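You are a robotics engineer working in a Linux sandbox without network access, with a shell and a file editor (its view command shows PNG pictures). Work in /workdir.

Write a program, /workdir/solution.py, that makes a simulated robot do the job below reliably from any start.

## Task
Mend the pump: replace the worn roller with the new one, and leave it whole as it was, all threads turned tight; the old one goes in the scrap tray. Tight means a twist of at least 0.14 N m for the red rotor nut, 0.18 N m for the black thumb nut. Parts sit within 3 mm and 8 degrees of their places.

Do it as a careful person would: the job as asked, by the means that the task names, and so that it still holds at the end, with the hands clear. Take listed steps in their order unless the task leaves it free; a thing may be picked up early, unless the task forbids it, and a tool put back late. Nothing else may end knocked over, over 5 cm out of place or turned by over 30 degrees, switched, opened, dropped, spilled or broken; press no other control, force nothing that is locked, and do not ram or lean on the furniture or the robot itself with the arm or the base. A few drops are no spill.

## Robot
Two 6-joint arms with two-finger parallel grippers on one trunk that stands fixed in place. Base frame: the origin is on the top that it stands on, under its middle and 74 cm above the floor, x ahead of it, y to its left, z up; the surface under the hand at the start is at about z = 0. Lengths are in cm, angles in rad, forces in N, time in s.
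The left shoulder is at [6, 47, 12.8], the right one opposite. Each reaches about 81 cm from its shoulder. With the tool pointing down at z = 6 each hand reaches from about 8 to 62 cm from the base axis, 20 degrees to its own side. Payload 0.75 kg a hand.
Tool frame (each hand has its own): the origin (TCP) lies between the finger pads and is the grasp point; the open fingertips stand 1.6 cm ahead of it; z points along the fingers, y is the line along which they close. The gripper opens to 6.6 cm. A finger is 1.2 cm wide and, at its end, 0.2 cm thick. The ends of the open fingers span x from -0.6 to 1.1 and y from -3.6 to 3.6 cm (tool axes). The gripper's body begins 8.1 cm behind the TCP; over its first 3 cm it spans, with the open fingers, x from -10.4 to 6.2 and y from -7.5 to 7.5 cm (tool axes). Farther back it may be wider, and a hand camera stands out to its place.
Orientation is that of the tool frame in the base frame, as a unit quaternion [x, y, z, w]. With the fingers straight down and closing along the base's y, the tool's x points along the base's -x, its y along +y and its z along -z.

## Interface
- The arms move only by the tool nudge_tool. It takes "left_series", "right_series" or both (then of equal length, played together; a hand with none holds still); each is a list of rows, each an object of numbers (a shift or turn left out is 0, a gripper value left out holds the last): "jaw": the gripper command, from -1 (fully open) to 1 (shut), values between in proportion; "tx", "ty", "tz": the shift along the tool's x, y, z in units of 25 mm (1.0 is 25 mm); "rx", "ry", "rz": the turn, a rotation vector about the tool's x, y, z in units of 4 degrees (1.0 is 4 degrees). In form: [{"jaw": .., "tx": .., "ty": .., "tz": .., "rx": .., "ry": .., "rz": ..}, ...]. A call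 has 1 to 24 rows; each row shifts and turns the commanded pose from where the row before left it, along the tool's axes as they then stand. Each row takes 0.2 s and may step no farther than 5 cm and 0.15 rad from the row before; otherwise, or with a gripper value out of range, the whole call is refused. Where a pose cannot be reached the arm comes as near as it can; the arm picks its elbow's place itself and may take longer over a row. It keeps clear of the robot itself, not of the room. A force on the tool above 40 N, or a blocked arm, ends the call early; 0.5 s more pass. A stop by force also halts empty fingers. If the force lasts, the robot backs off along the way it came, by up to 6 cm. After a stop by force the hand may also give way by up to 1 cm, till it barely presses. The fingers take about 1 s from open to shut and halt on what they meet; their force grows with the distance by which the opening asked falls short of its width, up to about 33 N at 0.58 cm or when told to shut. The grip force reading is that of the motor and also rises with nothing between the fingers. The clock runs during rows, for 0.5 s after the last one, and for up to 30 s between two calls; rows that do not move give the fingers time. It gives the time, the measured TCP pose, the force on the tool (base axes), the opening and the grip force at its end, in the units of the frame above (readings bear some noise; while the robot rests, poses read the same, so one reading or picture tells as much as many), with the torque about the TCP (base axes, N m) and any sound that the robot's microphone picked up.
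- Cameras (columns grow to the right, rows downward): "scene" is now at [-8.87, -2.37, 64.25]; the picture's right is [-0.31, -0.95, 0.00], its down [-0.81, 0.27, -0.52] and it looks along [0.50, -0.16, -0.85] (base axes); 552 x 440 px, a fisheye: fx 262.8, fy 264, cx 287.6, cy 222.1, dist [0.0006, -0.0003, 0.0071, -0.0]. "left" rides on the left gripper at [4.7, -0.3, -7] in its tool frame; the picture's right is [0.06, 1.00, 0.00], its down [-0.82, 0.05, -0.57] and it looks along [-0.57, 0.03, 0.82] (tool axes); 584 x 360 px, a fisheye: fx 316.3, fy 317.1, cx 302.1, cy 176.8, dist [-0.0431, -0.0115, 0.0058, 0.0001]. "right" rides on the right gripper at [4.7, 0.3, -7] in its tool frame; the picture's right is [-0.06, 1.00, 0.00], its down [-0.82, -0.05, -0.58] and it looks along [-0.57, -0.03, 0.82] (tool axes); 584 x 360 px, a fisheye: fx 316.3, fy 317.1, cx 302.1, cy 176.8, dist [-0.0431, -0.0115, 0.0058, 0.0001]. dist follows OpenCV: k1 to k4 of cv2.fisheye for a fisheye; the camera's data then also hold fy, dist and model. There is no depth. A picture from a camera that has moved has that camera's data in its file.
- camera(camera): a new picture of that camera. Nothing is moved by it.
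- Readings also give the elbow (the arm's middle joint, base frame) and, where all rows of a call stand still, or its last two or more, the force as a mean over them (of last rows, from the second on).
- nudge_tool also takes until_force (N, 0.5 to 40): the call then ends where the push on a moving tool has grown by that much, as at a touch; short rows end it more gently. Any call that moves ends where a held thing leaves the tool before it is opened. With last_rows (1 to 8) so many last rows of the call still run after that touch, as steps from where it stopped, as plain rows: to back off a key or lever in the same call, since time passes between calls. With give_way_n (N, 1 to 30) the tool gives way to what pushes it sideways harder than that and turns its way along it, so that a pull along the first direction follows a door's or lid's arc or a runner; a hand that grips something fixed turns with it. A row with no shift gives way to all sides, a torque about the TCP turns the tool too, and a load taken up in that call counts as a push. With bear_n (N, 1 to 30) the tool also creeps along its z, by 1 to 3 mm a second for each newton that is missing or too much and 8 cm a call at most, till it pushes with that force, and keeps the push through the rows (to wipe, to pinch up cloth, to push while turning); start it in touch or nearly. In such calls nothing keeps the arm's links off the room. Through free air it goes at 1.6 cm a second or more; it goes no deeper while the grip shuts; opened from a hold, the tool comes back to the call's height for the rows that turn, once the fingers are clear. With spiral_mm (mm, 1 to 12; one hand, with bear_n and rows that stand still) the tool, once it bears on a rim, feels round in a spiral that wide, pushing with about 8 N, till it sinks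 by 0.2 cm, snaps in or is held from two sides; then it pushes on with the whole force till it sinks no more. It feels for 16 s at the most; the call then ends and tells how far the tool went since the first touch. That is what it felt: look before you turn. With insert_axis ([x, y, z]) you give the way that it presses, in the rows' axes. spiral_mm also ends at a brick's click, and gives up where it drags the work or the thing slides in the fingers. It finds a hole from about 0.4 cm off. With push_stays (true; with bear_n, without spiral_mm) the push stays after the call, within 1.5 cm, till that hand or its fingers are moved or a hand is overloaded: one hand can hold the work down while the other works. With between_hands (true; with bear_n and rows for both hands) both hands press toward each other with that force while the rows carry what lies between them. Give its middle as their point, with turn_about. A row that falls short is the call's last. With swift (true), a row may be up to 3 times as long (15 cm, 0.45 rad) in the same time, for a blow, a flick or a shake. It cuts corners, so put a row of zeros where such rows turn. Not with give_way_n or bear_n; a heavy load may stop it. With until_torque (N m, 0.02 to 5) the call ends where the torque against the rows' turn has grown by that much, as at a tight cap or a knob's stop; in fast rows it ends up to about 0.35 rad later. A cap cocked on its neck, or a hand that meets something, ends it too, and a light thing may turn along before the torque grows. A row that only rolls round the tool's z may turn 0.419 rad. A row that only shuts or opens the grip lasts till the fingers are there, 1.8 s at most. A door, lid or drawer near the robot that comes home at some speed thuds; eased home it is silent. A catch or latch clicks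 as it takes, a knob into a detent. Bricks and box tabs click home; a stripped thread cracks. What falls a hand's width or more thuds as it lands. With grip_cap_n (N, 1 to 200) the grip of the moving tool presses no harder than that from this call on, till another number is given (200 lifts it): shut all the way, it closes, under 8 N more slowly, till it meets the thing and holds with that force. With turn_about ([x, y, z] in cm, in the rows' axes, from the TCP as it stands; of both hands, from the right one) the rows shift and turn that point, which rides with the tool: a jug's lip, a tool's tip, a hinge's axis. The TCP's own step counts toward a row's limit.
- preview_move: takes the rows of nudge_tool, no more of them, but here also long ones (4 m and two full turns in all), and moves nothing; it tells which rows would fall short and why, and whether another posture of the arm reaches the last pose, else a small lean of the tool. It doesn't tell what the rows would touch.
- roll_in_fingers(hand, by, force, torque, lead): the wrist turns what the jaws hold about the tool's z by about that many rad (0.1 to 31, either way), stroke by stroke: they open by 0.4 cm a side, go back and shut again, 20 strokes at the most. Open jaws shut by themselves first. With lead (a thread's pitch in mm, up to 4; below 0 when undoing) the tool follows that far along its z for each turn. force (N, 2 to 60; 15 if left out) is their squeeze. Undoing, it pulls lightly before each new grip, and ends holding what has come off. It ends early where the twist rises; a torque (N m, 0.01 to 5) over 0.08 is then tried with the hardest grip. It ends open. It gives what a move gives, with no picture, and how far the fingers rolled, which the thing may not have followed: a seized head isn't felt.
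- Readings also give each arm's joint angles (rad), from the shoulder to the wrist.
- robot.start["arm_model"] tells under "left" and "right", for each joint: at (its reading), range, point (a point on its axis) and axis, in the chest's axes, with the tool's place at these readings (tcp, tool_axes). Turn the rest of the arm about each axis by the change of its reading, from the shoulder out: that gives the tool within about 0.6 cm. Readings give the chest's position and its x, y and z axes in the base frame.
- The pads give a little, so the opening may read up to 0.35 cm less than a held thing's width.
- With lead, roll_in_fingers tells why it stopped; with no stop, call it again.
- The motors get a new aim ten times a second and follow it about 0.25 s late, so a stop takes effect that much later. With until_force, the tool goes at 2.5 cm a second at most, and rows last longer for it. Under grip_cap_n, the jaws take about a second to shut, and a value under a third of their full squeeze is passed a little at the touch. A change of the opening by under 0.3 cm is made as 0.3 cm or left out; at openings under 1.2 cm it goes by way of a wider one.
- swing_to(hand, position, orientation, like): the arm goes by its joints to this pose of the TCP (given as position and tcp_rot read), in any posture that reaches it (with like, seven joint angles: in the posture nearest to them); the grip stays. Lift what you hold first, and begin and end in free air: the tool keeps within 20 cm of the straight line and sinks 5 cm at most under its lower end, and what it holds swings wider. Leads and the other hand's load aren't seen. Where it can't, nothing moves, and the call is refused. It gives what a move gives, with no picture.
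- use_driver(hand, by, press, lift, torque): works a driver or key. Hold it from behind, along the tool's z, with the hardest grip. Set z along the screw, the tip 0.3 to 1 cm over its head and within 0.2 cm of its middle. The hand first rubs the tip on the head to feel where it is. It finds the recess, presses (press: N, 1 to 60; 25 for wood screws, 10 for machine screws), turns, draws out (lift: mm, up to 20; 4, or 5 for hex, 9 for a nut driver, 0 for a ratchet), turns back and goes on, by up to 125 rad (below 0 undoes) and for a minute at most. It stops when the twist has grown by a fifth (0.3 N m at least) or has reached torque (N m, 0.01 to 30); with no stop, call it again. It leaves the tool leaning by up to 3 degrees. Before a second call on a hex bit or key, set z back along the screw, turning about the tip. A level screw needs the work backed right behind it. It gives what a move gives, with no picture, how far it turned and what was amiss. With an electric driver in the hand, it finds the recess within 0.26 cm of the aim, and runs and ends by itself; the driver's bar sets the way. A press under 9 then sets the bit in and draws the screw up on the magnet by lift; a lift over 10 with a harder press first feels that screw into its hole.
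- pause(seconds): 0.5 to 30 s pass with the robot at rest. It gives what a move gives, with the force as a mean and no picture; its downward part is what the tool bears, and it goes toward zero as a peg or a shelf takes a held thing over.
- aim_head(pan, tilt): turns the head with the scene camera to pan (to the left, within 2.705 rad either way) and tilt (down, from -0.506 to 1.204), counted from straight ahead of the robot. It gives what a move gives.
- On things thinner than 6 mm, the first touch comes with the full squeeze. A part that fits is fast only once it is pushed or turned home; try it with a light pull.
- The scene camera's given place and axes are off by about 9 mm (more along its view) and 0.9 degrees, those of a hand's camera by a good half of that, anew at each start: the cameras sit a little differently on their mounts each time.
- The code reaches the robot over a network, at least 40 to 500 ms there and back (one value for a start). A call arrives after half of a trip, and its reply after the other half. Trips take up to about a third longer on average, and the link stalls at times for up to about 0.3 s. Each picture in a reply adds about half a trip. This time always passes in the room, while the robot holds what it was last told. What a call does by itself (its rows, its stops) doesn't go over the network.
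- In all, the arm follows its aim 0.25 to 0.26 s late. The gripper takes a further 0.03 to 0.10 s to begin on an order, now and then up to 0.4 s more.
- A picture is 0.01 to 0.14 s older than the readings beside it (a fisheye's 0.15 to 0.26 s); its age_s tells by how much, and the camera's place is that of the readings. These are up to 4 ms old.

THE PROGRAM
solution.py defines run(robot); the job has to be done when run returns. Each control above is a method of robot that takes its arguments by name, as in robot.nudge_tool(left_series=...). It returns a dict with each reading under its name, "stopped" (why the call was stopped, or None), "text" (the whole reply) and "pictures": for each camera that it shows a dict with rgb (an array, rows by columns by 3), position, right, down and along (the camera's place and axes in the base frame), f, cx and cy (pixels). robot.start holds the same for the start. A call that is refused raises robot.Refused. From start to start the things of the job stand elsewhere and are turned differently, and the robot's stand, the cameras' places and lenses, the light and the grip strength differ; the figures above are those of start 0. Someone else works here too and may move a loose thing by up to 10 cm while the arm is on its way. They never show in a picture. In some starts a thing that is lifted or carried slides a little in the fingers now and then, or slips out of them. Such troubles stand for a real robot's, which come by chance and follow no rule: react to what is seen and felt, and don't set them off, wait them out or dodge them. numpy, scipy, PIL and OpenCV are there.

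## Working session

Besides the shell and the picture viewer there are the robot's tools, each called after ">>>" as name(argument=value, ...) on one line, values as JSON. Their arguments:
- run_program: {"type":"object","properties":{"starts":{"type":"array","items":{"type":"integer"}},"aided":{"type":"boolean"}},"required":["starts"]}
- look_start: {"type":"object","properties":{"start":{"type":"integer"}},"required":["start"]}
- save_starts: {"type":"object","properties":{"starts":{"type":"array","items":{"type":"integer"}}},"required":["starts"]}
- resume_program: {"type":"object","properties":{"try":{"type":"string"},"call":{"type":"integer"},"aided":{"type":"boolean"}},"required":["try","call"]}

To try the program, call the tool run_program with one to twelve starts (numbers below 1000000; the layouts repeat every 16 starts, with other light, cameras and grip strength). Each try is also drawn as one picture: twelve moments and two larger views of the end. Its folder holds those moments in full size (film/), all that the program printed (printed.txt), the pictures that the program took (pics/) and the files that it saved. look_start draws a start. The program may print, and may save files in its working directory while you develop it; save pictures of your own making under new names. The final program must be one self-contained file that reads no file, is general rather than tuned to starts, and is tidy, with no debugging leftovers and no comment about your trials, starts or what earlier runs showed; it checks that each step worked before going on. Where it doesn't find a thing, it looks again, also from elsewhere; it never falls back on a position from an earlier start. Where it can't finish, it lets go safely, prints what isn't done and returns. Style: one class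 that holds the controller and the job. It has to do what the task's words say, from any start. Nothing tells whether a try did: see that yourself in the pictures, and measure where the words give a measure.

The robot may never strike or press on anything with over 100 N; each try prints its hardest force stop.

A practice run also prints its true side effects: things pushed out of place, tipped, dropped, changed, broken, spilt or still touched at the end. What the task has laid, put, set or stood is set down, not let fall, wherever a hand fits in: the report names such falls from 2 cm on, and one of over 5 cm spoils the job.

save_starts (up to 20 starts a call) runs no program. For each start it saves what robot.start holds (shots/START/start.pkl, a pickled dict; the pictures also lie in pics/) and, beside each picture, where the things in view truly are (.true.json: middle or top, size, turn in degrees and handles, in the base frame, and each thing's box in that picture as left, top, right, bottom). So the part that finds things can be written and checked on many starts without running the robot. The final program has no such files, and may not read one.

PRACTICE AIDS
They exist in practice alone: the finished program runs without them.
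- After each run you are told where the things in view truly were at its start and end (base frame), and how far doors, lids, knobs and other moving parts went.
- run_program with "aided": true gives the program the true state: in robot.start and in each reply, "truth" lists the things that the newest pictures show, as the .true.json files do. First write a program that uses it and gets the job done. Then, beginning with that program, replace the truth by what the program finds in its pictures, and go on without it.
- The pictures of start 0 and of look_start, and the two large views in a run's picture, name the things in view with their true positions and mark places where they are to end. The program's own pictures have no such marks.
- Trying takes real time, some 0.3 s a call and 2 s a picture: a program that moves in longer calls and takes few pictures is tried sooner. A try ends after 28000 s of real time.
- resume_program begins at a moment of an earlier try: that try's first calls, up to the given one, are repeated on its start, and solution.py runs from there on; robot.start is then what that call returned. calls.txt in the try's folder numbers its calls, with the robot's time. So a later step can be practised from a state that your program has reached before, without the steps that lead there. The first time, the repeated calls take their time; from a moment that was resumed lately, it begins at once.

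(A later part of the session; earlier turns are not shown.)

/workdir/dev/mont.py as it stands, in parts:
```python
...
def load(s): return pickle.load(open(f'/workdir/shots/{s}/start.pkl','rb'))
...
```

```bash
cd /workdir; cat > dev/kin.py <<'E'
import numpy as np, pickle
from scipy.spatial.transform import Rotation as Ro
np.set_printoptions(precision=3,suppress=True,linewidth=200)
def rot(v): return Ro.from_rotvec(v).as_matrix()
def rotvec(R): return Ro.from_matrix(R).as_rotvec()
def down(yaw=0,tilt=(0,0,0)):
    return rot(tilt)@rot([0,0,yaw])@np.diag([-1.,1,-1])
class Kin:
    J=[0,1,3,4,5,6]
    def __init__(s,m,chest=(0,0,12.8)):
        s.q0=np.array(m['at'])[s.J]; s.rng=np.array(m['range'])[s.J]
        s.pt=np.array(m['point'])[s.J]+chest; s.ax=np.array(m['axis'])[s.J]
        s.ax/=np.linalg.norm(s.ax,axis=1)[:,None]
        s.p0=np.array(m['tcp'])+chest; s.R0=Ro.from_matrix(np.array(m['tool_axes']).T).as_matrix()
    def fk(s,q,jac=False):
        R=np.eye(3);t=np.zeros(3);A=[];P=[]
        for i in range(6):
            A.append(R@s.ax[i]);P.append(R@s.pt[i]+t)
            Ri=rot(s.ax[i]*(q[i]-s.q0[i]))
            t=t+R@(s.pt[i]-Ri@s.pt[i]);R=R@Ri
        p=R@s.p0+t
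        if jac:
            A=np.array(A);return p,R@s.R0,np.vstack([np.cross(A,p-np.array(P)).T,A.T])
        return p,R@s.R0
    def ik(s,p,R,q):
        q=np.array(q,float)
        for i in range(100):
            p1,R1,J=s.fk(q,True)
            e=np.r_[p-p1,20*rotvec(R@R1.T)];J[3:]*=20
            if np.linalg.norm(e)<1e-4: return q,True
            d=J.T@np.linalg.solve(J@J.T+0.05*np.eye(6),e)
            q=np.clip(q+d*min(1,0.3/np.abs(d).max()),s.rng[:,0],s.rng[:,1])
        return q,False
E
python3 - <<'E'
import sys; sys.path.insert(0,'dev')
from kin import *
s=pickle.load(open('shots/0/start.pkl','rb'))
log=pickle.load(open('runs/002_start0/log.pkl','rb'))
K={h:Kin(s['arm_model'][h]) for h in ('left','right')}
for r in log[1::3]:
    if 'right_position' not in r: continue
    q=np.array(r['right_joint angles'])[Kin.J]
    p,R=K['right'].fk(q)
    print(q,p-r['right_position'],np.degrees(rotvec(R@Ro.from_quat(r['right_tcp_rot']).as_matrix().T)))
k=K['right']
print(np.linalg.norm(np.diff(k.pt,axis=0),axis=1), np.linalg.norm(k.p0-k.pt[4]))
for z in [1.5,8,10,13,16,18,20,24,28]:
    out=[]
    for r in np.arange(40,62,.25):
        q,ok=k.ik(np.array([6+r*.5,-47+r*.866,z]),down(),k.q0)
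        if ok: out.append((r,q[2]))
    print(z,out[-1],[o[0] for o in out if o[1]>0.6][-1])
E
```

```text
[1.096 0.761 0.23  0.    2.15  1.096] [ 0.047 -0.003  0.05 ] [ 0.037 -0.065 -0.053]
[1.098 0.763 0.227 0.    2.152 1.096] [-0.033  0.012  0.015] [-0.014 -0.039  0.061]
[1.098 0.77  0.213 0.    2.155 1.096] [-0.023  0.028 -0.025] [-0.039 -0.029  0.061]
[1.091 0.773 0.209 0.    2.155 1.091] [0.054 0.016 0.004] [ 0.012 -0.056 -0.053]
[1.091 0.777 0.209 0.    2.159 1.091] [ 0.013 -0.005  0.033] [ 0.063 -0.074 -0.053]
[1.094 0.737 0.356 0.    2.086 1.093] [ 0.019  0.016 -0.032] [0.051 0.018 0.004]
[1.04  0.342 1.154 0.    1.674 1.04 ] [ 0.029  0.007 -0.017] [-0.022 -0.027  0.063]
[1.038 0.332 1.271 0.    1.569 1.04 ] [ 0.058 -0.021 -0.028] [-0.006 -0.084 -0.051]
[ 1.372  0.386  1.419 -0.297  1.323  1.44 ] [ 0.019  0.011 -0.015] [ 0.018 -0.034  0.03 ]
[ 1.1    0.6    0.614 -0.002  1.932  1.091] [ 0.026 -0.006  0.074] [ 0.078 -0.143  0.079]
[ 4.8   30.587 19.994 10.007 10.481] 19.97186521084097
1.5 (np.float64(59.75), np.float64(0.3622011755244033)) 58.5
8 (np.float64(58.5), np.float64(0.33660035906071034)) 57.25
10 (np.float64(58.0), np.float64(0.3088287199131329)) 56.75
13 (np.float64(57.0), np.float64(0.32245989631595473)) 55.75
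16 (np.float64(55.75), np.float64(0.3631082005024921)) 54.5
18 (np.float64(55.0), np.float64(0.31010696039715585)) 53.75
20 (np.float64(54.0), np.float64(0.32918457362133896)) 52.75
24 (np.float64(51.75), np.float64(0.3468212502006512)) 50.5
28 (np.float64(49.25), np.float64(0.2891389636976233)) 47.75
```

```bash
cd /workdir; cat > dev/base.py <<'E'
def rows_to(p0,R0,p1,R1,jaw=None,step=3.0):
    rv=rotvec(R0.T@R1)
    n=int(max(1,np.ceil(np.linalg.norm(p1-p0)/step),np.ceil(np.linalg.norm(rv)/0.14)))
    rows=[];R=R0
    for i in range(n):
        d=R.T@(p1-p0)/n/2.5; r=np.degrees(rv/n)/4
        row=dict(tx=d[0],ty=d[1],tz=d[2],rx=r[0],ry=r[1],rz=r[2])
        if jaw is not None: row['jaw']=jaw
        rows.append({k:float(v) for k,v in row.items()}); R=R@rot(rv/n)
    return rows
def extra(r):
    return ' | '.join(l for l in r['text'].split('\n') if not l.startswith(('time','left_','right_','chest','head pan','left joints allow','right joints allow')))
class B:
    def __init__(s,robot):
        s.r=robot; st=robot.start; s.last=st; s.log=[]
        s.K={h:Kin(st['arm_model'][h]) for h in ('left','right')} if 'arm_model' in st else None
        s.cur={h:list(s.meas(h)) for h in ('left','right')}
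    def meas(s,h): return np.array(s.last[h+'_position']),Ro.from_quat(s.last[h+'_tcp_rot']).as_matrix()
    def q(s,h): return np.array(s.last[h+'_joint angles'])[Kin.J]
    def show(s,h,r,tag=''):
        s.last=r; p,R=s.cur[h]; m,Rm=s.meas(h)
        qc,ok=s.K[h].ik(p,R,s.q(h))
        print(tag,'t',r['time'],'m',m,'err',m-p,'dq',np.round(1000*(s.q(h)-qc)).astype(int),'F',r[h+'_ft_force'],'T',r[h+'_torque'],'w',r[h+'_gripper_width'],r[h+'_grasp_force'],r['stopped'] or '',extra(r))
    def go(s,h,p,R,jaw=None,step=3.0,still=0,**kw):
        p=np.array(p,float)
        qc,ok=s.K[h].ik(p,R,s.q(h))
        if not ok: print('SKIP',p); return None
        rows=rows_to(*s.cur[h],p,R,jaw,step)+[{}]*still
        while rows:
            r=s.r.nudge_tool(**{h+'_series':rows[:24]},**kw); rows=rows[24:]
        s.cur[h]=[p,R]; s.show(h,r)
        return r
    def pic(s,h,tag=''):
        r=s.r.camera(camera=h)
        e=dict(r['pictures'][h]); e.update(tag=tag,hand=h,read={k:v for k,v in s.last.items() if k not in('pictures','truth','text')},truth=r.get('truth'))
        s.log.append(e); return e
    def save(s): pickle.dump(s.log,open('log.pkl','wb'))
E
cat > dev/e2.py <<'E'
def run(robot):
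    b=B(robot); s=robot.start
    T={t['name']:t for t in s['truth']}
    c=np.array(T['amber pump guard']['centre']); x,y=c[:2]
    b.go('right',[25,-32,30],down())
    h='left'
    def v(p,R,jaw=None):
        if b.go(h,p,R,jaw,still=1): b.pic(h)
    v([x,y,24],down()); v([x,y,19],down()); v([x,y,17],down(),0); v([x,y,17],down(),1);v([x,y+6,17],down(),-1); 
    v([x,y+6,17],down(0.8));v([x,y+6,17],down(1.57));v([x,y+6,17],down(-0.8));v([x,y+6,17],down(-1.57))
    v([x,y,20],down(-1.57));v([x,y,20],down(0))
    v([x-9,y,20],down());v([x-9,y,12],down());v([x-10,y,9],down(0,(0,-0.4,0)))
    v([x-10,y+4,9],down(-0.4,(0,-0.4,0)))
    v([x-10,y+16,12],down(-0.8,(0,0,0)))
    v([x-2,y+16,12],down(-1.57,(0,0,0)))
    v([x-2,y+16,7],down(-1.57,(0,0,0)))
    v([x-2,y+16,24],down(-1.57,(0,0,0)))
    b.go(h,[x,y+2,18],down())
    for d in [(0,0,.1),(0,0,-.1),(.1,0,0),(-.1,0,0),(0,.1,0),(0,-.1,0)]:
        print(d)
        for i in range(3): b.go(h,b.cur[h][0]+np.array(d)*(1,3,6)[i],down())
    b.save()
E
cat dev/kin.py dev/base.py dev/e2.py > solution.py
```

```text
(no output)
```

>>> run_program(starts=[0], aided=true)

```text
start 0: the program ran to its end; ended at 70 s after 58 calls; force stops 0; side effects: none; picture: runs/003_start0/film.png
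truly, at the start (base frame, cm): steel rotor middle [29.7, 3.0, 7.3], turned -90.0 degrees; roller middle [38.5, -5.6, 1.1], turned 44.0 degrees; blue rotor disc middle [29.7, 3.0, 8.9], turned -90.0 degrees; amber pump guard middle [29.7, 3.0, 11.7], turned -90.0 degrees; black thumb nut middle [29.7, 9.0, 13.0], turned -90.0 degrees; black thumb nut middle [29.7, -3.0, 13.0], turned -90.0 degrees; worn roller middle [27.8, 3.0, 7.3], turned -90.0 degrees; scrap tray top [30.2, -16.6, 0.4], turned -41.0 degrees; scrap tray middle [30.2, -16.6, 1.4], turned -41.0 degrees; leaflet middle [51.5, 9.6, 13.3], turned -90.0 degrees; filling nozzle middle [27.2, 40.2, 3.4], turned 90.0 degrees; green piston middle [32.2, 40.2, 4.0], turned 90.0 degrees; filling nozzle middle [27.2, 45.0, 3.4], turned 90.0 degrees; red piston middle [32.2, 45.0, 4.0], turned 90.0 degrees; grey parts block middle [29.7, 45.0, 1.4], turned -90.0 degrees; purple nozzle cap middle [19.7, 45.0, 0.8], turned 90.0 degrees
truly, at the end (base frame, cm): steel rotor middle [29.7, 3.0, 7.3], turned -90.0 degrees; roller middle [38.5, -5.6, 1.1], turned 44.0 degrees; roller middle [29.7, 1.1, 7.3], turned -90.0 degrees; blue rotor disc middle [29.7, 3.0, 8.9], turned -90.0 degrees; amber pump guard middle [29.7, 3.0, 11.7], turned -90.0 degrees; black thumb nut middle [29.7, 9.0, 13.0], turned -90.0 degrees; black thumb nut middle [29.7, -3.0, 13.0], turned -90.0 degrees; worn roller middle [27.8, 3.0, 7.3], turned -90.0 degrees; scrap tray top [30.2, -16.6, 0.4], turned -41.0 degrees; leaflet middle [51.5, 9.6, 13.3], turned -90.0 degrees; scrap tray middle [30.2, -16.6, 1.4], turned -41.0 degrees; green piston middle [32.2, 40.2, 4.0], turned 90.0 degrees; filling nozzle middle [27.2, 40.2, 3.4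], turned 90.0 degrees; red piston middle [32.2, 45.0, 4.0], turned 90.0 degrees; filling nozzle middle [27.2, 45.0, 3.4], turned 90.0 degrees; grey parts block middle [29.7, 45.0, 1.4], turned -90.0 degrees
-4] F [-5.7, 8.7, -4.5] T [-0.09, -0.12, 0.0] w 6.6 0.0  
(0, 0, 0.1)
 t 52.5 m [29.74  5.2  18.24] err [0.04 0.2  0.14] dq [ -5 -10  11   2  -7   0] F [-5.1, 10.4, -4.9] T [-0.16, -0.19, -0.02] w 6.6 0.1  
 t 53.5 m [29.71  5.24 18.49] err [0.01 0.24 0.09] dq [ -5 -10  15   2  -6   0] F [-4.4, 10.0, -4.7] T [-0.16, -0.16, 0.0] w 6.6 0.1  
 t 54.6 m [29.73  5.22 19.15] err [0.03 0.22 0.15] dq [ -5 -12  13   2  -6   0] F [-5.7, 10.5, -4.5] T [-0.11, -0.11, 0.01] w 6.6 0.0  
(0, 0, -0.1)
 t 55.6 m [29.74  5.2  19.11] err [0.04 0.2  0.21] dq [-5 -9  9  2 -3  0] F [-5.6, 9.1, -5.1] T [-0.07, -0.14, 0.02] w 6.6 0.1  
 t 56.7 m [29.78  5.11 18.96] err [0.08 0.11 0.36] dq [-5 -9  3  2 -1  0] F [0.6, -2.4, 4.1] T [0.18, 0.07, 0.0] w 6.6 0.1  
 t 57.7 m [29.79  5.09 18.52] err [0.09 0.09 0.52] dq [-5 -8 -4  2  3  0] F [0.8, -2.8, 4.0] T [0.19, 0.04, -0.02] w 6.6 0.1  
(0.1, 0, 0)
 t 58.6 m [29.79  5.09 18.48] err [-0.01  0.09  0.48] dq [ -3 -10   1   2   2   2] F [-0.1, -1.3, 3.7] T [0.2, 0.02, -0.02] w 6.6 0.0  
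 t 59.6 m [29.86  5.12 18.31] err [-0.24  0.12  0.31] dq [  1 -13  11   2  -2   5] F [-5.4, 7.2, -2.5] T [0.03, -0.04, 0.0] w 6.6 0.1  
 t 60.6 m [30.58  5.09 18.14] err [-0.12  0.09  0.14] dq [ -1 -10  11   2  -6   2] F [-6.4, 10.5, -4.7] T [-0.14, -0.13, 0.01] w 6.6 0.1  
(-0.1, 0, 0)
 t 61.6 m [30.6   5.08 18.15] err [0.   0.08 0.15] dq [-3 -6  5  4 -3  0] F [-5.2, 6.6, -2.0] T [-0.11, -0.14, 0.02] w 6.6 0.0  
 t 62.6 m [30.55  5.05 18.14] err [0.25 0.05 0.14] dq [-6  1 -5  4  1 -3] F [0.4, -0.8, 0.0] T [-0.08, -0.11, 0.0] w 6.6 0.1  
 t 63.6 m [29.99  4.99 17.68] err [ 0.29 -0.01 -0.32] dq [-6 13 -9  4  5 -2] F [4.5, -7.3, 3.5] T [0.19, 0.07, -0.01] w 6.6 0.1  
(0, 0.1, 0)
 t 64.6 m [29.93  5.07 17.34] err [ 0.23 -0.03 -0.66] dq [-5 17 -5  4  2 -1] F [5.6, -8.2, 3.6] T [0.23, 0.08, 0.0] w 6.6 0.1  
 t 65.6 m [29.79  5.24 17.01] err [ 0.09 -0.16 -0.99] dq [-2 27 -9  4  5  2] F [7.0, -10.1, 1.8] T [0.18, 0.02, -0.02] w 6.6 0.1  
 t 66.7 m [29.71  5.77 16.95] err [ 0.01 -0.23 -1.05] dq [ 0 27 -8  4  3  3] F [6.7, -11.3, 2.9] T [0.18, 0.07, 0.03] w 6.6 0.0  
(0, -0.1, 0)
 t 67.8 m [29.75  5.8  16.97] err [ 0.05 -0.1  -1.03] dq [-1 24 -3  2  1  2] F [2.6, -4.1, -1.1] T [-0.03, 0.06, 0.02] w 6.6 0.0  
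 t 68.8 m [29.8   5.73 17.17] err [ 0.1   0.13 -0.83] dq [-4 13  9  2 -3 -1] F [-1.9, 4.2, -3.7] T [-0.21, -0.08, 0.01] w 6.6 0.1  
 t 69.8 m [29.74  5.23 18.18] err [0.04 0.23 0.18] dq [-5 -8  8  2 -2  0] F [-5.8, 9.7, -4.5] T [-0.22, 0.01, -0.02] w 6.6 0.0
```

```bash
cd /workdir; head -22 runs/003_start0/printed.txt | cut -c1-150; cat > dev/m.py <<'E'
import pickle, numpy as np, cv2, sys
def mont(ims,path,cols=3,sc=1.0,labels=None):
    out=[]
    for i,im in enumerate(ims):
        im=cv2.resize(np.ascontiguousarray(im[:,:,::-1]),None,fx=sc,fy=sc,interpolation=cv2.INTER_CUBIC)
        cv2.putText(im,str(labels[i] if labels else i),(5,18),0,.6,(0,255,255),2); out.append(im)
    H=max(o.shape[0] for o in out);W=max(o.shape[1] for o in out)
    out=[cv2.copyMakeBorder(o,0,H-o.shape[0],0,W-o.shape[1],0) for o in out]
    while len(out)%cols: out.append(out[0]*0)
    cv2.imwrite(path,np.vstack([np.hstack(out[i:i+cols]) for i in range(0,len(out),cols)]))
if __name__=='__main__':
    log=pickle.load(open(sys.argv[1]+'/log.pkl','rb'))
    idx=eval(sys.argv[2]); 
    mont([log[i]['rgb'] for i in idx],'/workdir/view/a.png',int(sys.argv[3]),float(sys.argv[4]),[f"{i} {log[i]['tag']}" for i in idx])
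E
python3 dev/m.py runs/003_start0 "[0,1,2,3,4,6,9,11,12,13,15,17]" 3 1.0
```

```text
 t 2.5 m [ 25.18 -31.65  29.76] err [ 0.18  0.35 -0.24] dq [  4   8   1   2 -12   7] F [4.7, 5.1, 4.4] T [0.08, -0.16, -0.04] w 6.6 0.0  
 t 4.3 m [29.81  3.28 24.2 ] err [0.11 0.28 0.2 ] dq [ -5 -15  20  -1 -10  -3] F [-7.0, 13.5, -8.1] T [-0.18, -0.09, 0.03] w 6.6 0.1  
 t 6.1 m [29.99  2.81 17.74] err [ 0.29 -0.19 -1.26] dq [ -4  34 -15  -1   7  -1] F [8.0, -12.7, 4.2] T [0.17, 0.08, 0.02] w 6.6 0.2  
 t 7.8 m [30.    2.77 15.88] err [ 0.3  -0.23 -1.12] dq [ -4  33 -17  -1   5  -1] F [7.1, -12.6, 2.8] T [0.2, 0.05, 0.03] w 3.3 0.1  
 t 9.8 m [29.93  2.88 15.92] err [ 0.23 -0.12 -1.08] dq [ -4  31 -17  -1  10  -1] F [0.3, 0.2, -3.6] T [-0.15, -0.09, 0.0] w 0.0 25.9  
 t 11.6 m [29.77  8.62 16.16] err [ 0.07 -0.38 -0.84] dq [  3  34 -24  -1  17   0] F [5.7, -10.6, 2.8] T [0.21, 0.06, -0.01] w 6.6 0.0  
 t 14.2 m [29.72  8.73 16.09] err [ 0.02 -0.27 -0.91] dq [  3  27 -11  -1   5  -6] F [6.3, -9.8, 2.0] T [0.13, 0.14, 0.01] w 6.6 0.0  
 t 16.9 m [29.76  8.86 16.09] err [ 0.06 -0.14 -0.91] dq [-1 25 -7  2  4 -4] F [4.2, -7.6, 1.7] T [0.14, 0.17, -0.03] w 6.6 0.1  
 t 21.7 m [29.7   8.98 16.14] err [ 0.   -0.02 -0.86] dq [-1 20  0  3  4  4] F [2.4, -2.7, -0.6] T [0.15, 0.11, 0.03] w 6.6 0.2  
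 t 24.4 m [29.75  8.98 16.11] err [ 0.05 -0.02 -0.89] dq [-1 19  1  0  0 -2] F [3.4, -6.2, 0.4] T [0.01, -0.03, 0.02] w 6.6 0.1  
 t 26.3 m [29.74  3.44 20.33] err [0.04 0.44 0.33] dq [ -5 -18  18   0  -3  -7] F [-6.6, 12.2, -4.8] T [-0.15, -0.12, 0.01] w 6.6 0.1  
 t 30.1 m [29.71  3.08 20.29] err [0.01 0.08 0.29] dq [-2 -2 -8  1  8 -3] F [-6.2, 12.2, -5.9] T [-0.21, -0.07, -0.02] w 6.6 0.1  
 t 32.2 m [21.    2.88 19.07] err [ 0.3  -0.12 -0.93] dq [ -5  29 -13  -1  11  -4] F [5.1, -12.3, 3.0] T [0.14, 0.11, -0.01] w 6.6 0.0  
 t 34.2 m [20.72  2.91 12.46] err [ 0.02 -0.09  0.46] dq [  0  -1 -16  -1  15   3] F [1.8, -4.2, 2.9] T [0.18, 0.13, 0.0] w 6.6 0.1  
 t 36.3 m [19.7   2.92  8.49] err [ 0.   -0.08 -0.51] dq [ -1  19 -13   6  12  -8] F [1.0, -9.0, 0.4] T [0.22, 0.09, 0.08] w 6.6 0.1  
 t 38.4 m [19.56  6.99  8.35] err [-0.14 -0.01 -0.65] dq [ 4 18 -3  0  3  4] F [0.9, -10.2, 0.3] T [0.14, 0.07, 0.12] w 6.6 0.0  
 t 40.8 m [19.75 18.88 11.81] err [ 0.05 -0.12 -0.19] dq [ 3  9 -3 -7 -1  3] F [2.6, -6.9, -1.0] T [-0.12, -0.16, -0.01] w 6.6 0.0  
 t 43.5 m [27.53 19.15 12.31] err [-0.17  0.15  0.31] dq [ -3 -15   7   3   0  -6] F [-5.3, 5.7, -1.9] T [-0.14, -0.19, -0.02] w 6.6 0.0  
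 t 45.3 m [27.81 18.83  7.56] err [ 0.11 -0.17  0.56] dq [ -3 -11  -6   6   2  -6] F [0.9, -1.5, 3.5] T [0.18, 0.1, 0.01] w 6.6 0.1  
 t 47.9 m [27.68 18.97 23.33] err [-0.02 -0.03 -0.67] dq [-3 12  8  5 -1 -4] F [-0.4, 0.8, -5.6] T [-0.14, -0.12, -0.01] w 6.6 0.1  
 t 51.5 m [29.67  5.38 18.19] err [-0.03  0.38  0.19] dq [ -5 -17  20   2  -7  -4] F [-5.7, 8.7, -4.5] T [-0.09, -0.12, 0.0] w 6.6 0.0  
(0, 0, 0.1)
```

View /workdir/view/a.png

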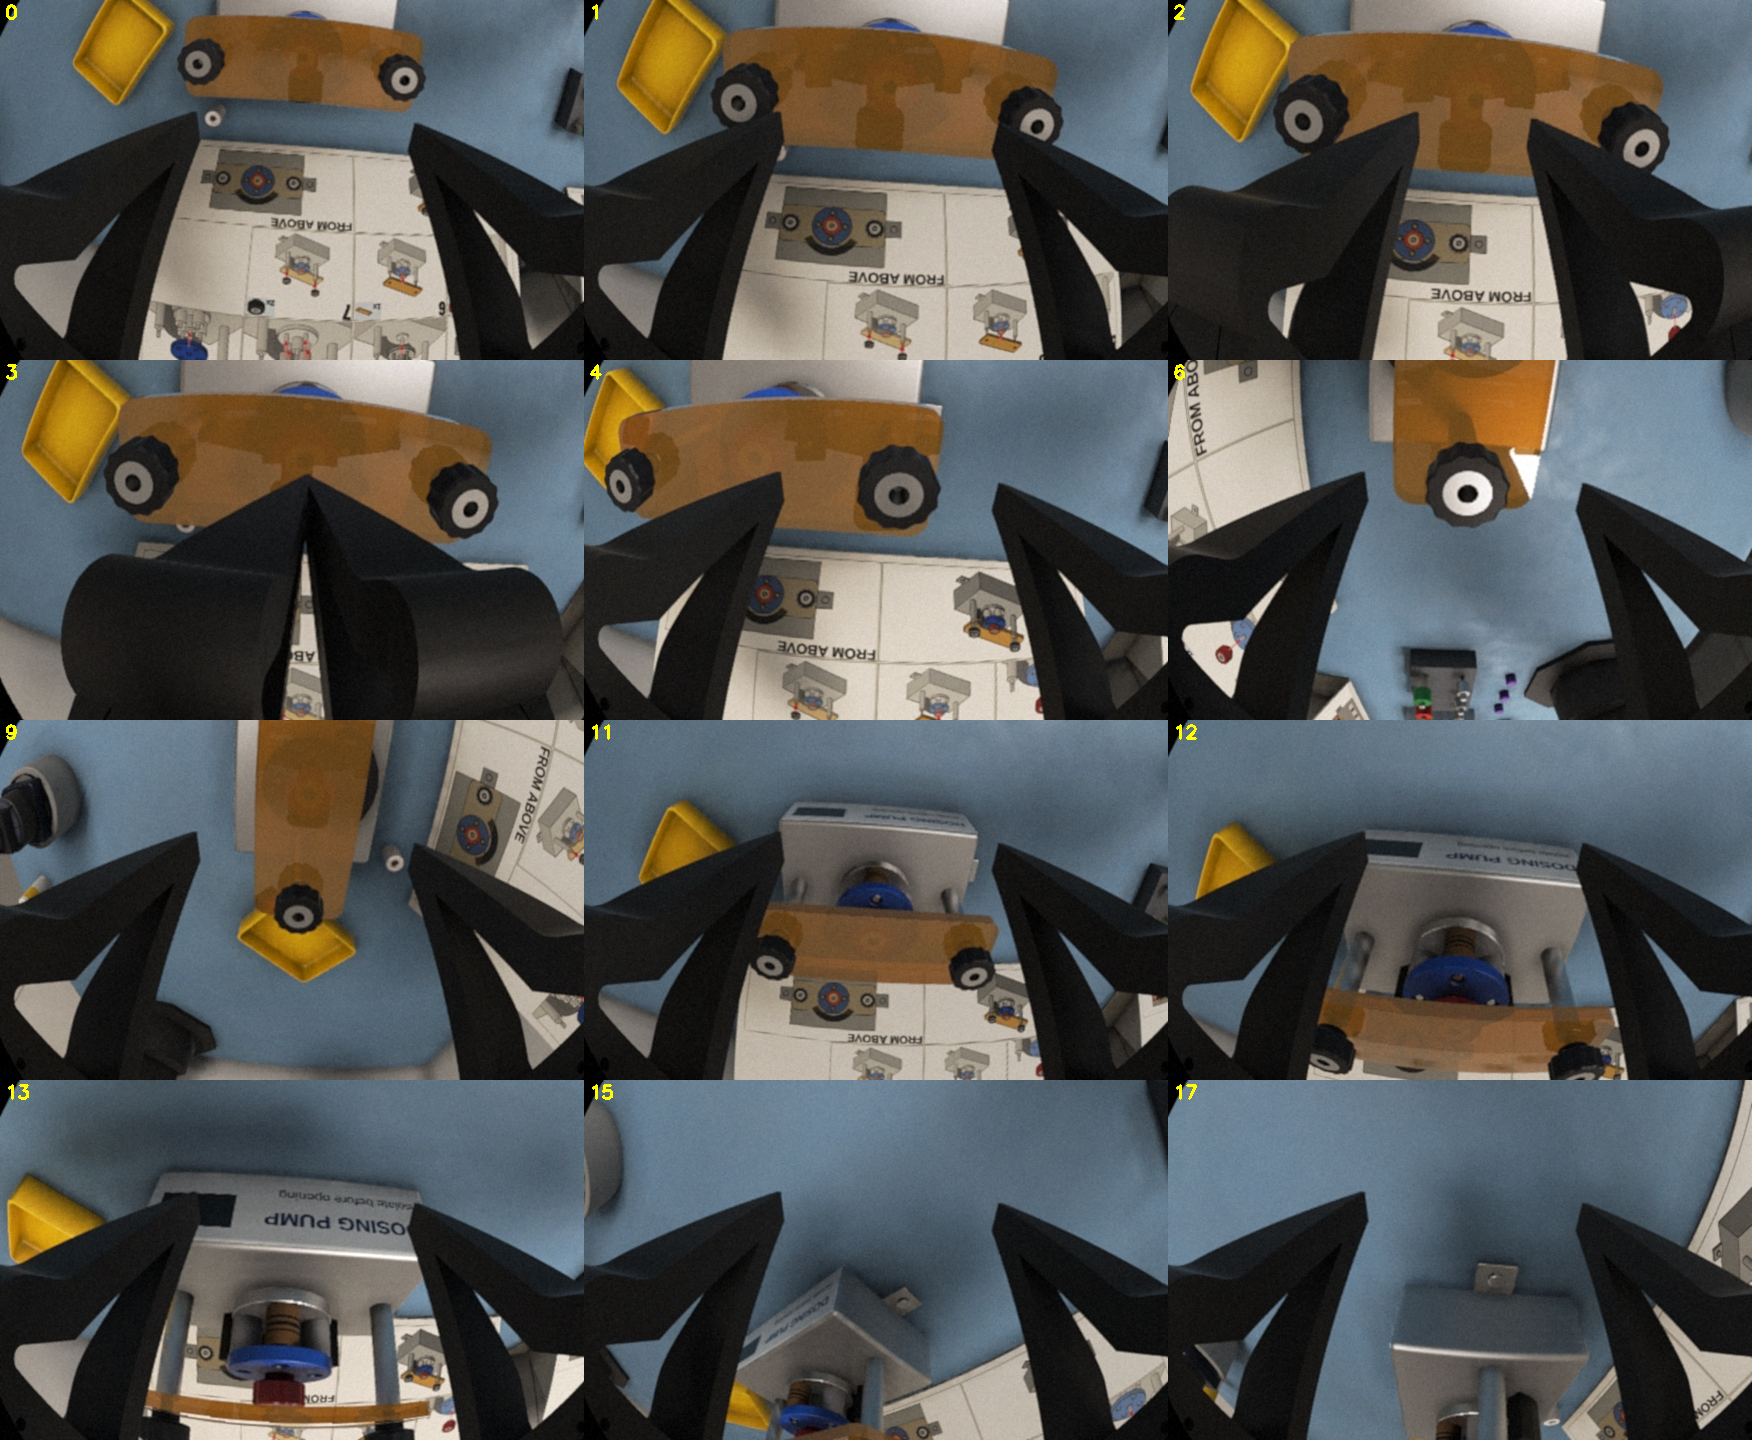

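```bash
cd /workdir; cat > dev/cam.py <<'E'
import numpy as np, cv2, pickle
from kin import *
class Cam:
    def __init__(s,p):
        s.rgb=p['rgb']; s.t=np.array(p['position'],float)
        s.R=Ro.from_matrix(np.array([p['right'],p['down'],p['along']]).T).as_matrix()
        s.f=np.array([p['f'],p['fy']]); s.c=np.array([p['cx'],p['cy']]); s.k=np.array(p['dist'])
    def proj_c(s,X):
        r=np.hypot(X[...,0],X[...,1]); th=np.arctan2(r,X[...,2]); t2=th*th
        d=th*(1+t2*(s.k[0]+t2*(s.k[1]+t2*(s.k[2]+t2*s.k[3]))))
        return X[...,:2]*(d/np.maximum(r,1e-9))[...,None]*s.f+s.c
    def proj(s,P,R=None,t=None):
        R=s.R if R is None else R; t=s.t if t is None else t
        return s.proj_c((np.asarray(P,float)-t)@R)
    def ray_c(s,uv):
        m=(np.asarray(uv,float)-s.c)/s.f; d=np.linalg.norm(m,axis=-1); th=d.copy()
        for i in range(8):
            t2=th*th; th=d/(1+t2*(s.k[0]+t2*(s.k[1]+t2*(s.k[2]+t2*s.k[3]))))
        return np.concatenate([m*(np.sin(th)/np.maximum(d,1e-9))[...,None],np.cos(th)[...,None]],-1)
    def ray(s,uv): return s.ray_c(uv)@s.R.T
    def at(s,uv,z):
        d=s.ray(uv); return s.t+d*((z-s.t[2])/d[...,2])[...,None]
def circ(c,r,n=40):
    a=np.linspace(0,2*np.pi,n); return np.array(c)+np.c_[r*np.cos(a),r*np.sin(a),0*a]
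def seg(a,b,n=20): return np.linspace(a,b,n)
def draw(cam,curves,sc=2,col=(0,255,0),gamma=0.7):
    im=cv2.resize((255*(cam.rgb/255.)**gamma).astype(np.uint8),None,fx=sc,fy=sc,interpolation=cv2.INTER_CUBIC)
    for c in curves:
        uv=(cam.proj(c)+0.5)*sc-0.5
        cv2.polylines(im,[np.round(uv*16).astype(np.int32)],False,col,1,cv2.LINE_AA,4)
    return im
def grid(im,sc,x0=0,y0=0,step=20):
    im=im.copy()
    for x in range(-x0%step,int(im.shape[1]/sc),step):
        X=int((x+.5)*sc); cv2.line(im,(X,0),(X,8),(255,255,0)); cv2.putText(im,str(x+x0),(X-10,20),0,.35,(255,255,0))
    for y in range(-y0%step,int(im.shape[0]/sc),step):
        Y=int((y+.5)*sc); cv2.line(im,(0,Y),(8,Y),(255,255,0)); cv2.putText(im,str(y+y0),(10,Y+4),0,.35,(255,255,0))
    return im
E
cat > dev/t1.py <<'E'
from cam import *; from m import mont
log=pickle.load(open('../runs/003_start0/log.pkl','rb'))
o=np.array([29.7,3,0])
def box(hx,hy,z): return [seg([a*hx,-hy,z],[a*hx,hy,z]) for a in(-1,1)]+[seg([-hx,a*hy,z],[hx,a*hy,z]) for a in(-1,1)]
cv=box(6,7.5,5)+box(6,7.5,0)+box(2.7,7.5,12.1)+[circ([0,6,13.9],1.4),circ([0,-6,13.9],1.4),circ([0,0,9.3],2.7),circ([0,0,6.2],2.8),circ([8.8,-8.6,2.2],.85)]
idx=[0,9,11,13,15,17]
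mont([draw(Cam(log[i]),[c+o for c in cv],1.5) for i in idx],'../view/a.png',2,1,idx)
E
cd dev; python3 t1.py
```

```text
(no output)
```

View /workdir/view/a.png

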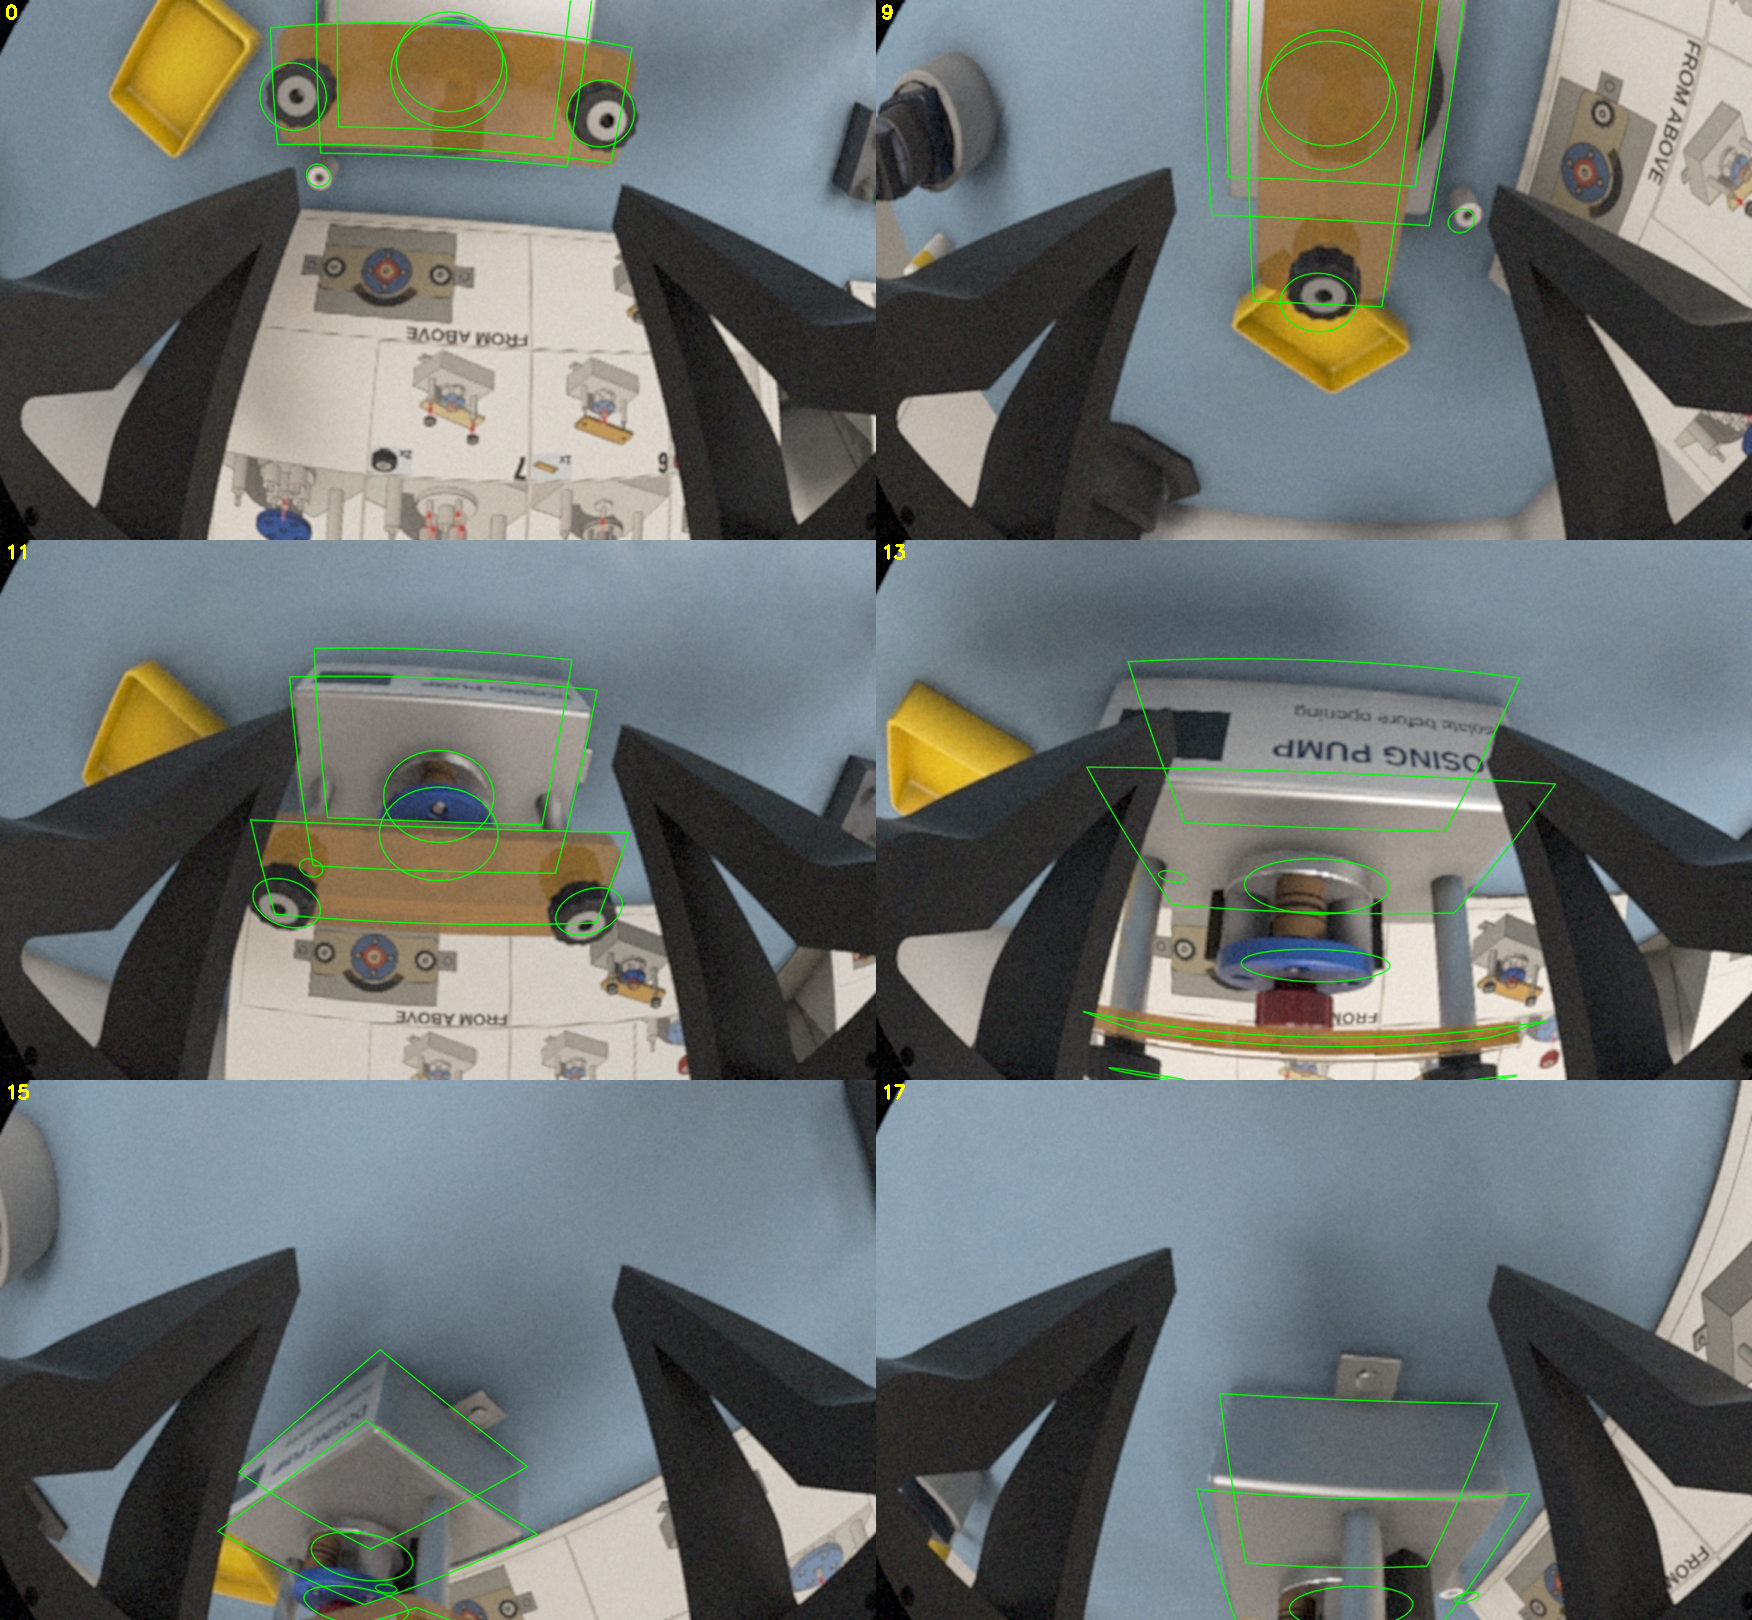

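```bash
cd /workdir/dev; cat > t2.py <<'E'
from cam import *; from m import mont
import json
from scipy.optimize import least_squares
def tips(rgb):
    g=cv2.GaussianBlur(rgb.astype(np.float32).max(2),(0,0),1)
    return g
for s in range(16):
  d=pickle.load(open(f'../shots/{s}/start.pkl','rb'))
  for h in ('left','right'):
    c=Cam(d['pictures'][h]); T=json.load(open(f'../shots/{s}/pics/000_{h}.true.json'))['things']
    out=[]
    for t in T:
        if 'box' in t and t['name'] in('black thumb nut','roller','purple nozzle cap'):
            b=np.array(t['box']); r=t['size'][0]/2
            P=np.vstack([circ(t['centre'][:2]+[z],r) for z in t['foot_top_z']]); uv=c.proj(P)
            e=b-np.r_[uv.min(0),uv.max(0)]
            out.append(f"{t['name'][:5]}{np.round((b[:2]+b[2:])/2).astype(int)} {np.round((e[:2]+e[2:])/2,1)} {np.round(e[2:]-e[:2],1)}")
    print(s,h[0],*out[:3])
ims=[]
for s in range(8):
  d=pickle.load(open(f'../shots/{s}/start.pkl','rb'))
  for h in ('left','right'):
    c=Cam(d['pictures'][h]); p=np.array(d[h+'_position']);R=Ro.from_quat(d[h+'_tcp_rot']).as_matrix()
    cv=[seg([-.6,a*3.3,1.6],[.6,a*3.3,1.6])@R.T+p for a in(-1,1)]
    ims.append(draw(c,cv,1,gamma=.5)[60:220,130:470])
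mont(ims,'../view/a.png',4,1.2)
E
python3 t2.py
```

```text
0 l rolle[160 122] [ 1.9 -3.1] [ -4.5 -10. ] black[258  95] [3.3 5.2] [-0.  -1.6] black[122  94] [1.6 0.7] [0.5 2.4]
0 r rolle[330 122] [2.  7.4] [-0.2  0.8] black[503  82] [3.7 4.8] [1.3 3.3] black[372  78] [3.9 7.8] [ 0.5 -0.1]
1 l purpl[284 -51] [-13.8   3.7] [-0.1  0.6]
1 r rolle[401 -91] [-23.2  13.9] [7.1 5.4] black[492  90] [-27.8  11.2] [ 0.4 -0.3] black[390  85] [-27.4  14.5] [-0.6 -1.5]
2 l rolle[242 105] [ -2.2 -12. ] [0.8 1.5] black[256  70] [ -0.  -10.5] [1.9 0.1] black[126  75] [-6.7 -9.3] [4.3 4.1]
2 r rolle[409 120] [-12.1   6.5] [ 0.2 -7.4] black[486  88] [-15.5   9. ] [-0.5  0.4] black[360  83] [-11.9  12.1] [-2.6 -3.1]
3 l rolle[204 -62] [-1.  -6.6] [6.6 5.4] black[187  29] [-5.2 -4.4] [4.1 5. ] black[68 44] [-5.6 -6. ] [6.7 9.4]
3 r rolle[446 -20] [ 1.8 -3.3] [3.9 4.9] black[506  80] [-1.8  0.2] [0.9 2.7] black[396  68] [-1.9 -4.7] [ 1.  -0.1]
4 l rolle[141 -51] [4.9 6.1] [ 9.4 10.1] black[180 106] [-2.   2.8] [-2.3 -8.7] black[ 74 111] [-0.2  2.8] [-0.9  1.8]
4 r rolle[376 -36] [-10.   10.6] [3.  3.5] black[500 147] [-8.9  9.3] [-1.6 -6.4] black[386 152] [-10.7  13.9] [-1.5 -3.2]
5 l rolle[94 -9] [-9.8 30.9] [ 7.3 11.3] black[189 111] [-6.8 18.2] [-1.2 -6.3] black[ 82 126] [ 0.4 27.1] [-2.2 -1. ]
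5 r rolle[337 -27] [0.3 1.8] [1.2 1.7] black[517 122] [13.5 -7.4] [-2.6 -6.8] black[410 130] [9.9 2.2] [-4.6  0.2]
6 l black[205 122] [-6.1 -1.3] [-29.7 -15.2] black[ 76 116] [-19.4  -9. ] [ -2.5 -10.3] purpl[505  40] [-14.6  -0.7] [3.2 2.1]
6 r rolle[372  74] [9.  9.4] [-0.3  1. ] black[546 113] [ 6.9 18.7] [-0.1  1.3] black[471 102] [ 8.8 15.4] [-1.4  1.6]
7 l rolle[101 119] [-23.2   9.7] [ 0.4 -4.2] black[192  84] [-31.4   4.4] [-1.2 -1. ] black[72 91] [-25.4   4.5] [1.5 3.8]
7 r rolle[335 143] [ 9.1 -0.7] [ 1.6 -0.2] black[516 121] [ 10.6 -13.1] [-1.9 -8.6] black[393 130] [ 1.  -4.8] [-14.7  -4.4]
8 l rolle[ 60 -14] [-8.4 -6.3] [ 8.9 13. ] black[280  60] [-12.4  -2.2] [-1.5 -2.5] black[134  62] [-9.8 -3.4] [2.4 4.3]
8 r rolle[220 -56] [ 8.8 -6.8] [4.6 3.6] black[548  32] [ 14.4 -18.2] [ 9.2 12.6] black[432  16] [ 14. -17.] [5.2 6.3]
9 l black[223 140] [-6.7  6.3] [-0.9 -4. ] black[104 140] [-5.6  6.9] [-4.1 -9.5] purpl[523  40] [ -2.9 -10. ] [3.6 4. ]
9 r rolle[342 102] [2.6 7.9] [-0.1  0.7] black[523  93] [ 4.6 -0.7] [1.6 4.5] black[420  90] [3.4 3.3] [ 0.9 -0.8]
10 l rolle[356  70] [-3.6 21.2] [0.6 0.8] black[280  84] [-7.7 20.9] [-2.4 -1.5] black[137  84] [-2.9 17.3] [-0.3  1.5]
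10 r black[536  54] [-0.2  4.7] [3.6 5.8] black[426  38] [3.1 6.2] [2.4 3.4]
11 l rolle[348 148] [-11.8  15.9] [-1.3 -1.1] black[262 154] [-13.8  14.3] [-0.2 -3.3] black[130 141] [-14.2   3.4] [-2.5 -7.1]
11 r black[538  98] [-14.9   4.9] [0.3 2.2] black[443  94] [-14.2  10.5] [ 0.3 -0.7] purpl[608  39] [-22.4  -1.5] [5.2 7.4]
12 l rolle[126  42] [16.6 -2.8] [3.  2.3] black[274  72] [18.4  3.9] [-0.1 -2.4] black[135  71] [17.1 -2.4] [1.8 2.5]
12 r rolle[322   8] [  3.2 -10.6] [0.3 0.4] black[550  44] [  6.8 -17.7] [ 6.8 10.2] black[438  28] [  3.4 -17.3] [4.3 4.1]
13 l black[204 106] [20.9  4.9] [ 0.6 -0.8] black[ 90 107] [15.9 -0.3] [1.  1.7] purpl[536  36] [26.9 12.2] [3.6 5.3]
13 r rolle[408 166] [10.4  8.7] [-1.  -6.5] black[516 140] [13.3  6.4] [-2.3 -1.9] black[400 140] [14.3  6.4] [ 0.3 -2.6]
14 l rolle[232 136] [-13.2 -25.5] [-0.  -2.9] black[231 105] [-10.5 -25.7] [-0.9 -2.3] black[104 110] [-13.3 -20.1] [1.  1.9]
14 r black[528 125] [-13.7  10.2] [-1.1 -1. ] black[430 108] [-13.4  -1.7] [ -8.  -22.7]
15 l rolle[62 49] [-1.7  8.9] [3.9 4.5] black[178 103] [-4.7  1.8] [ 0.7 -5.7] black[ 72 114] [-2.8  7.1] [ 0.1 -0.2]
15 r rolle[283  38] [13.5 -5.7] [1.6 0.1] black[510 113] [ 16.8 -11.8] [0.2 1.2] black[400 116] [17.1 -7.7] [-0.2 -1.7]
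```

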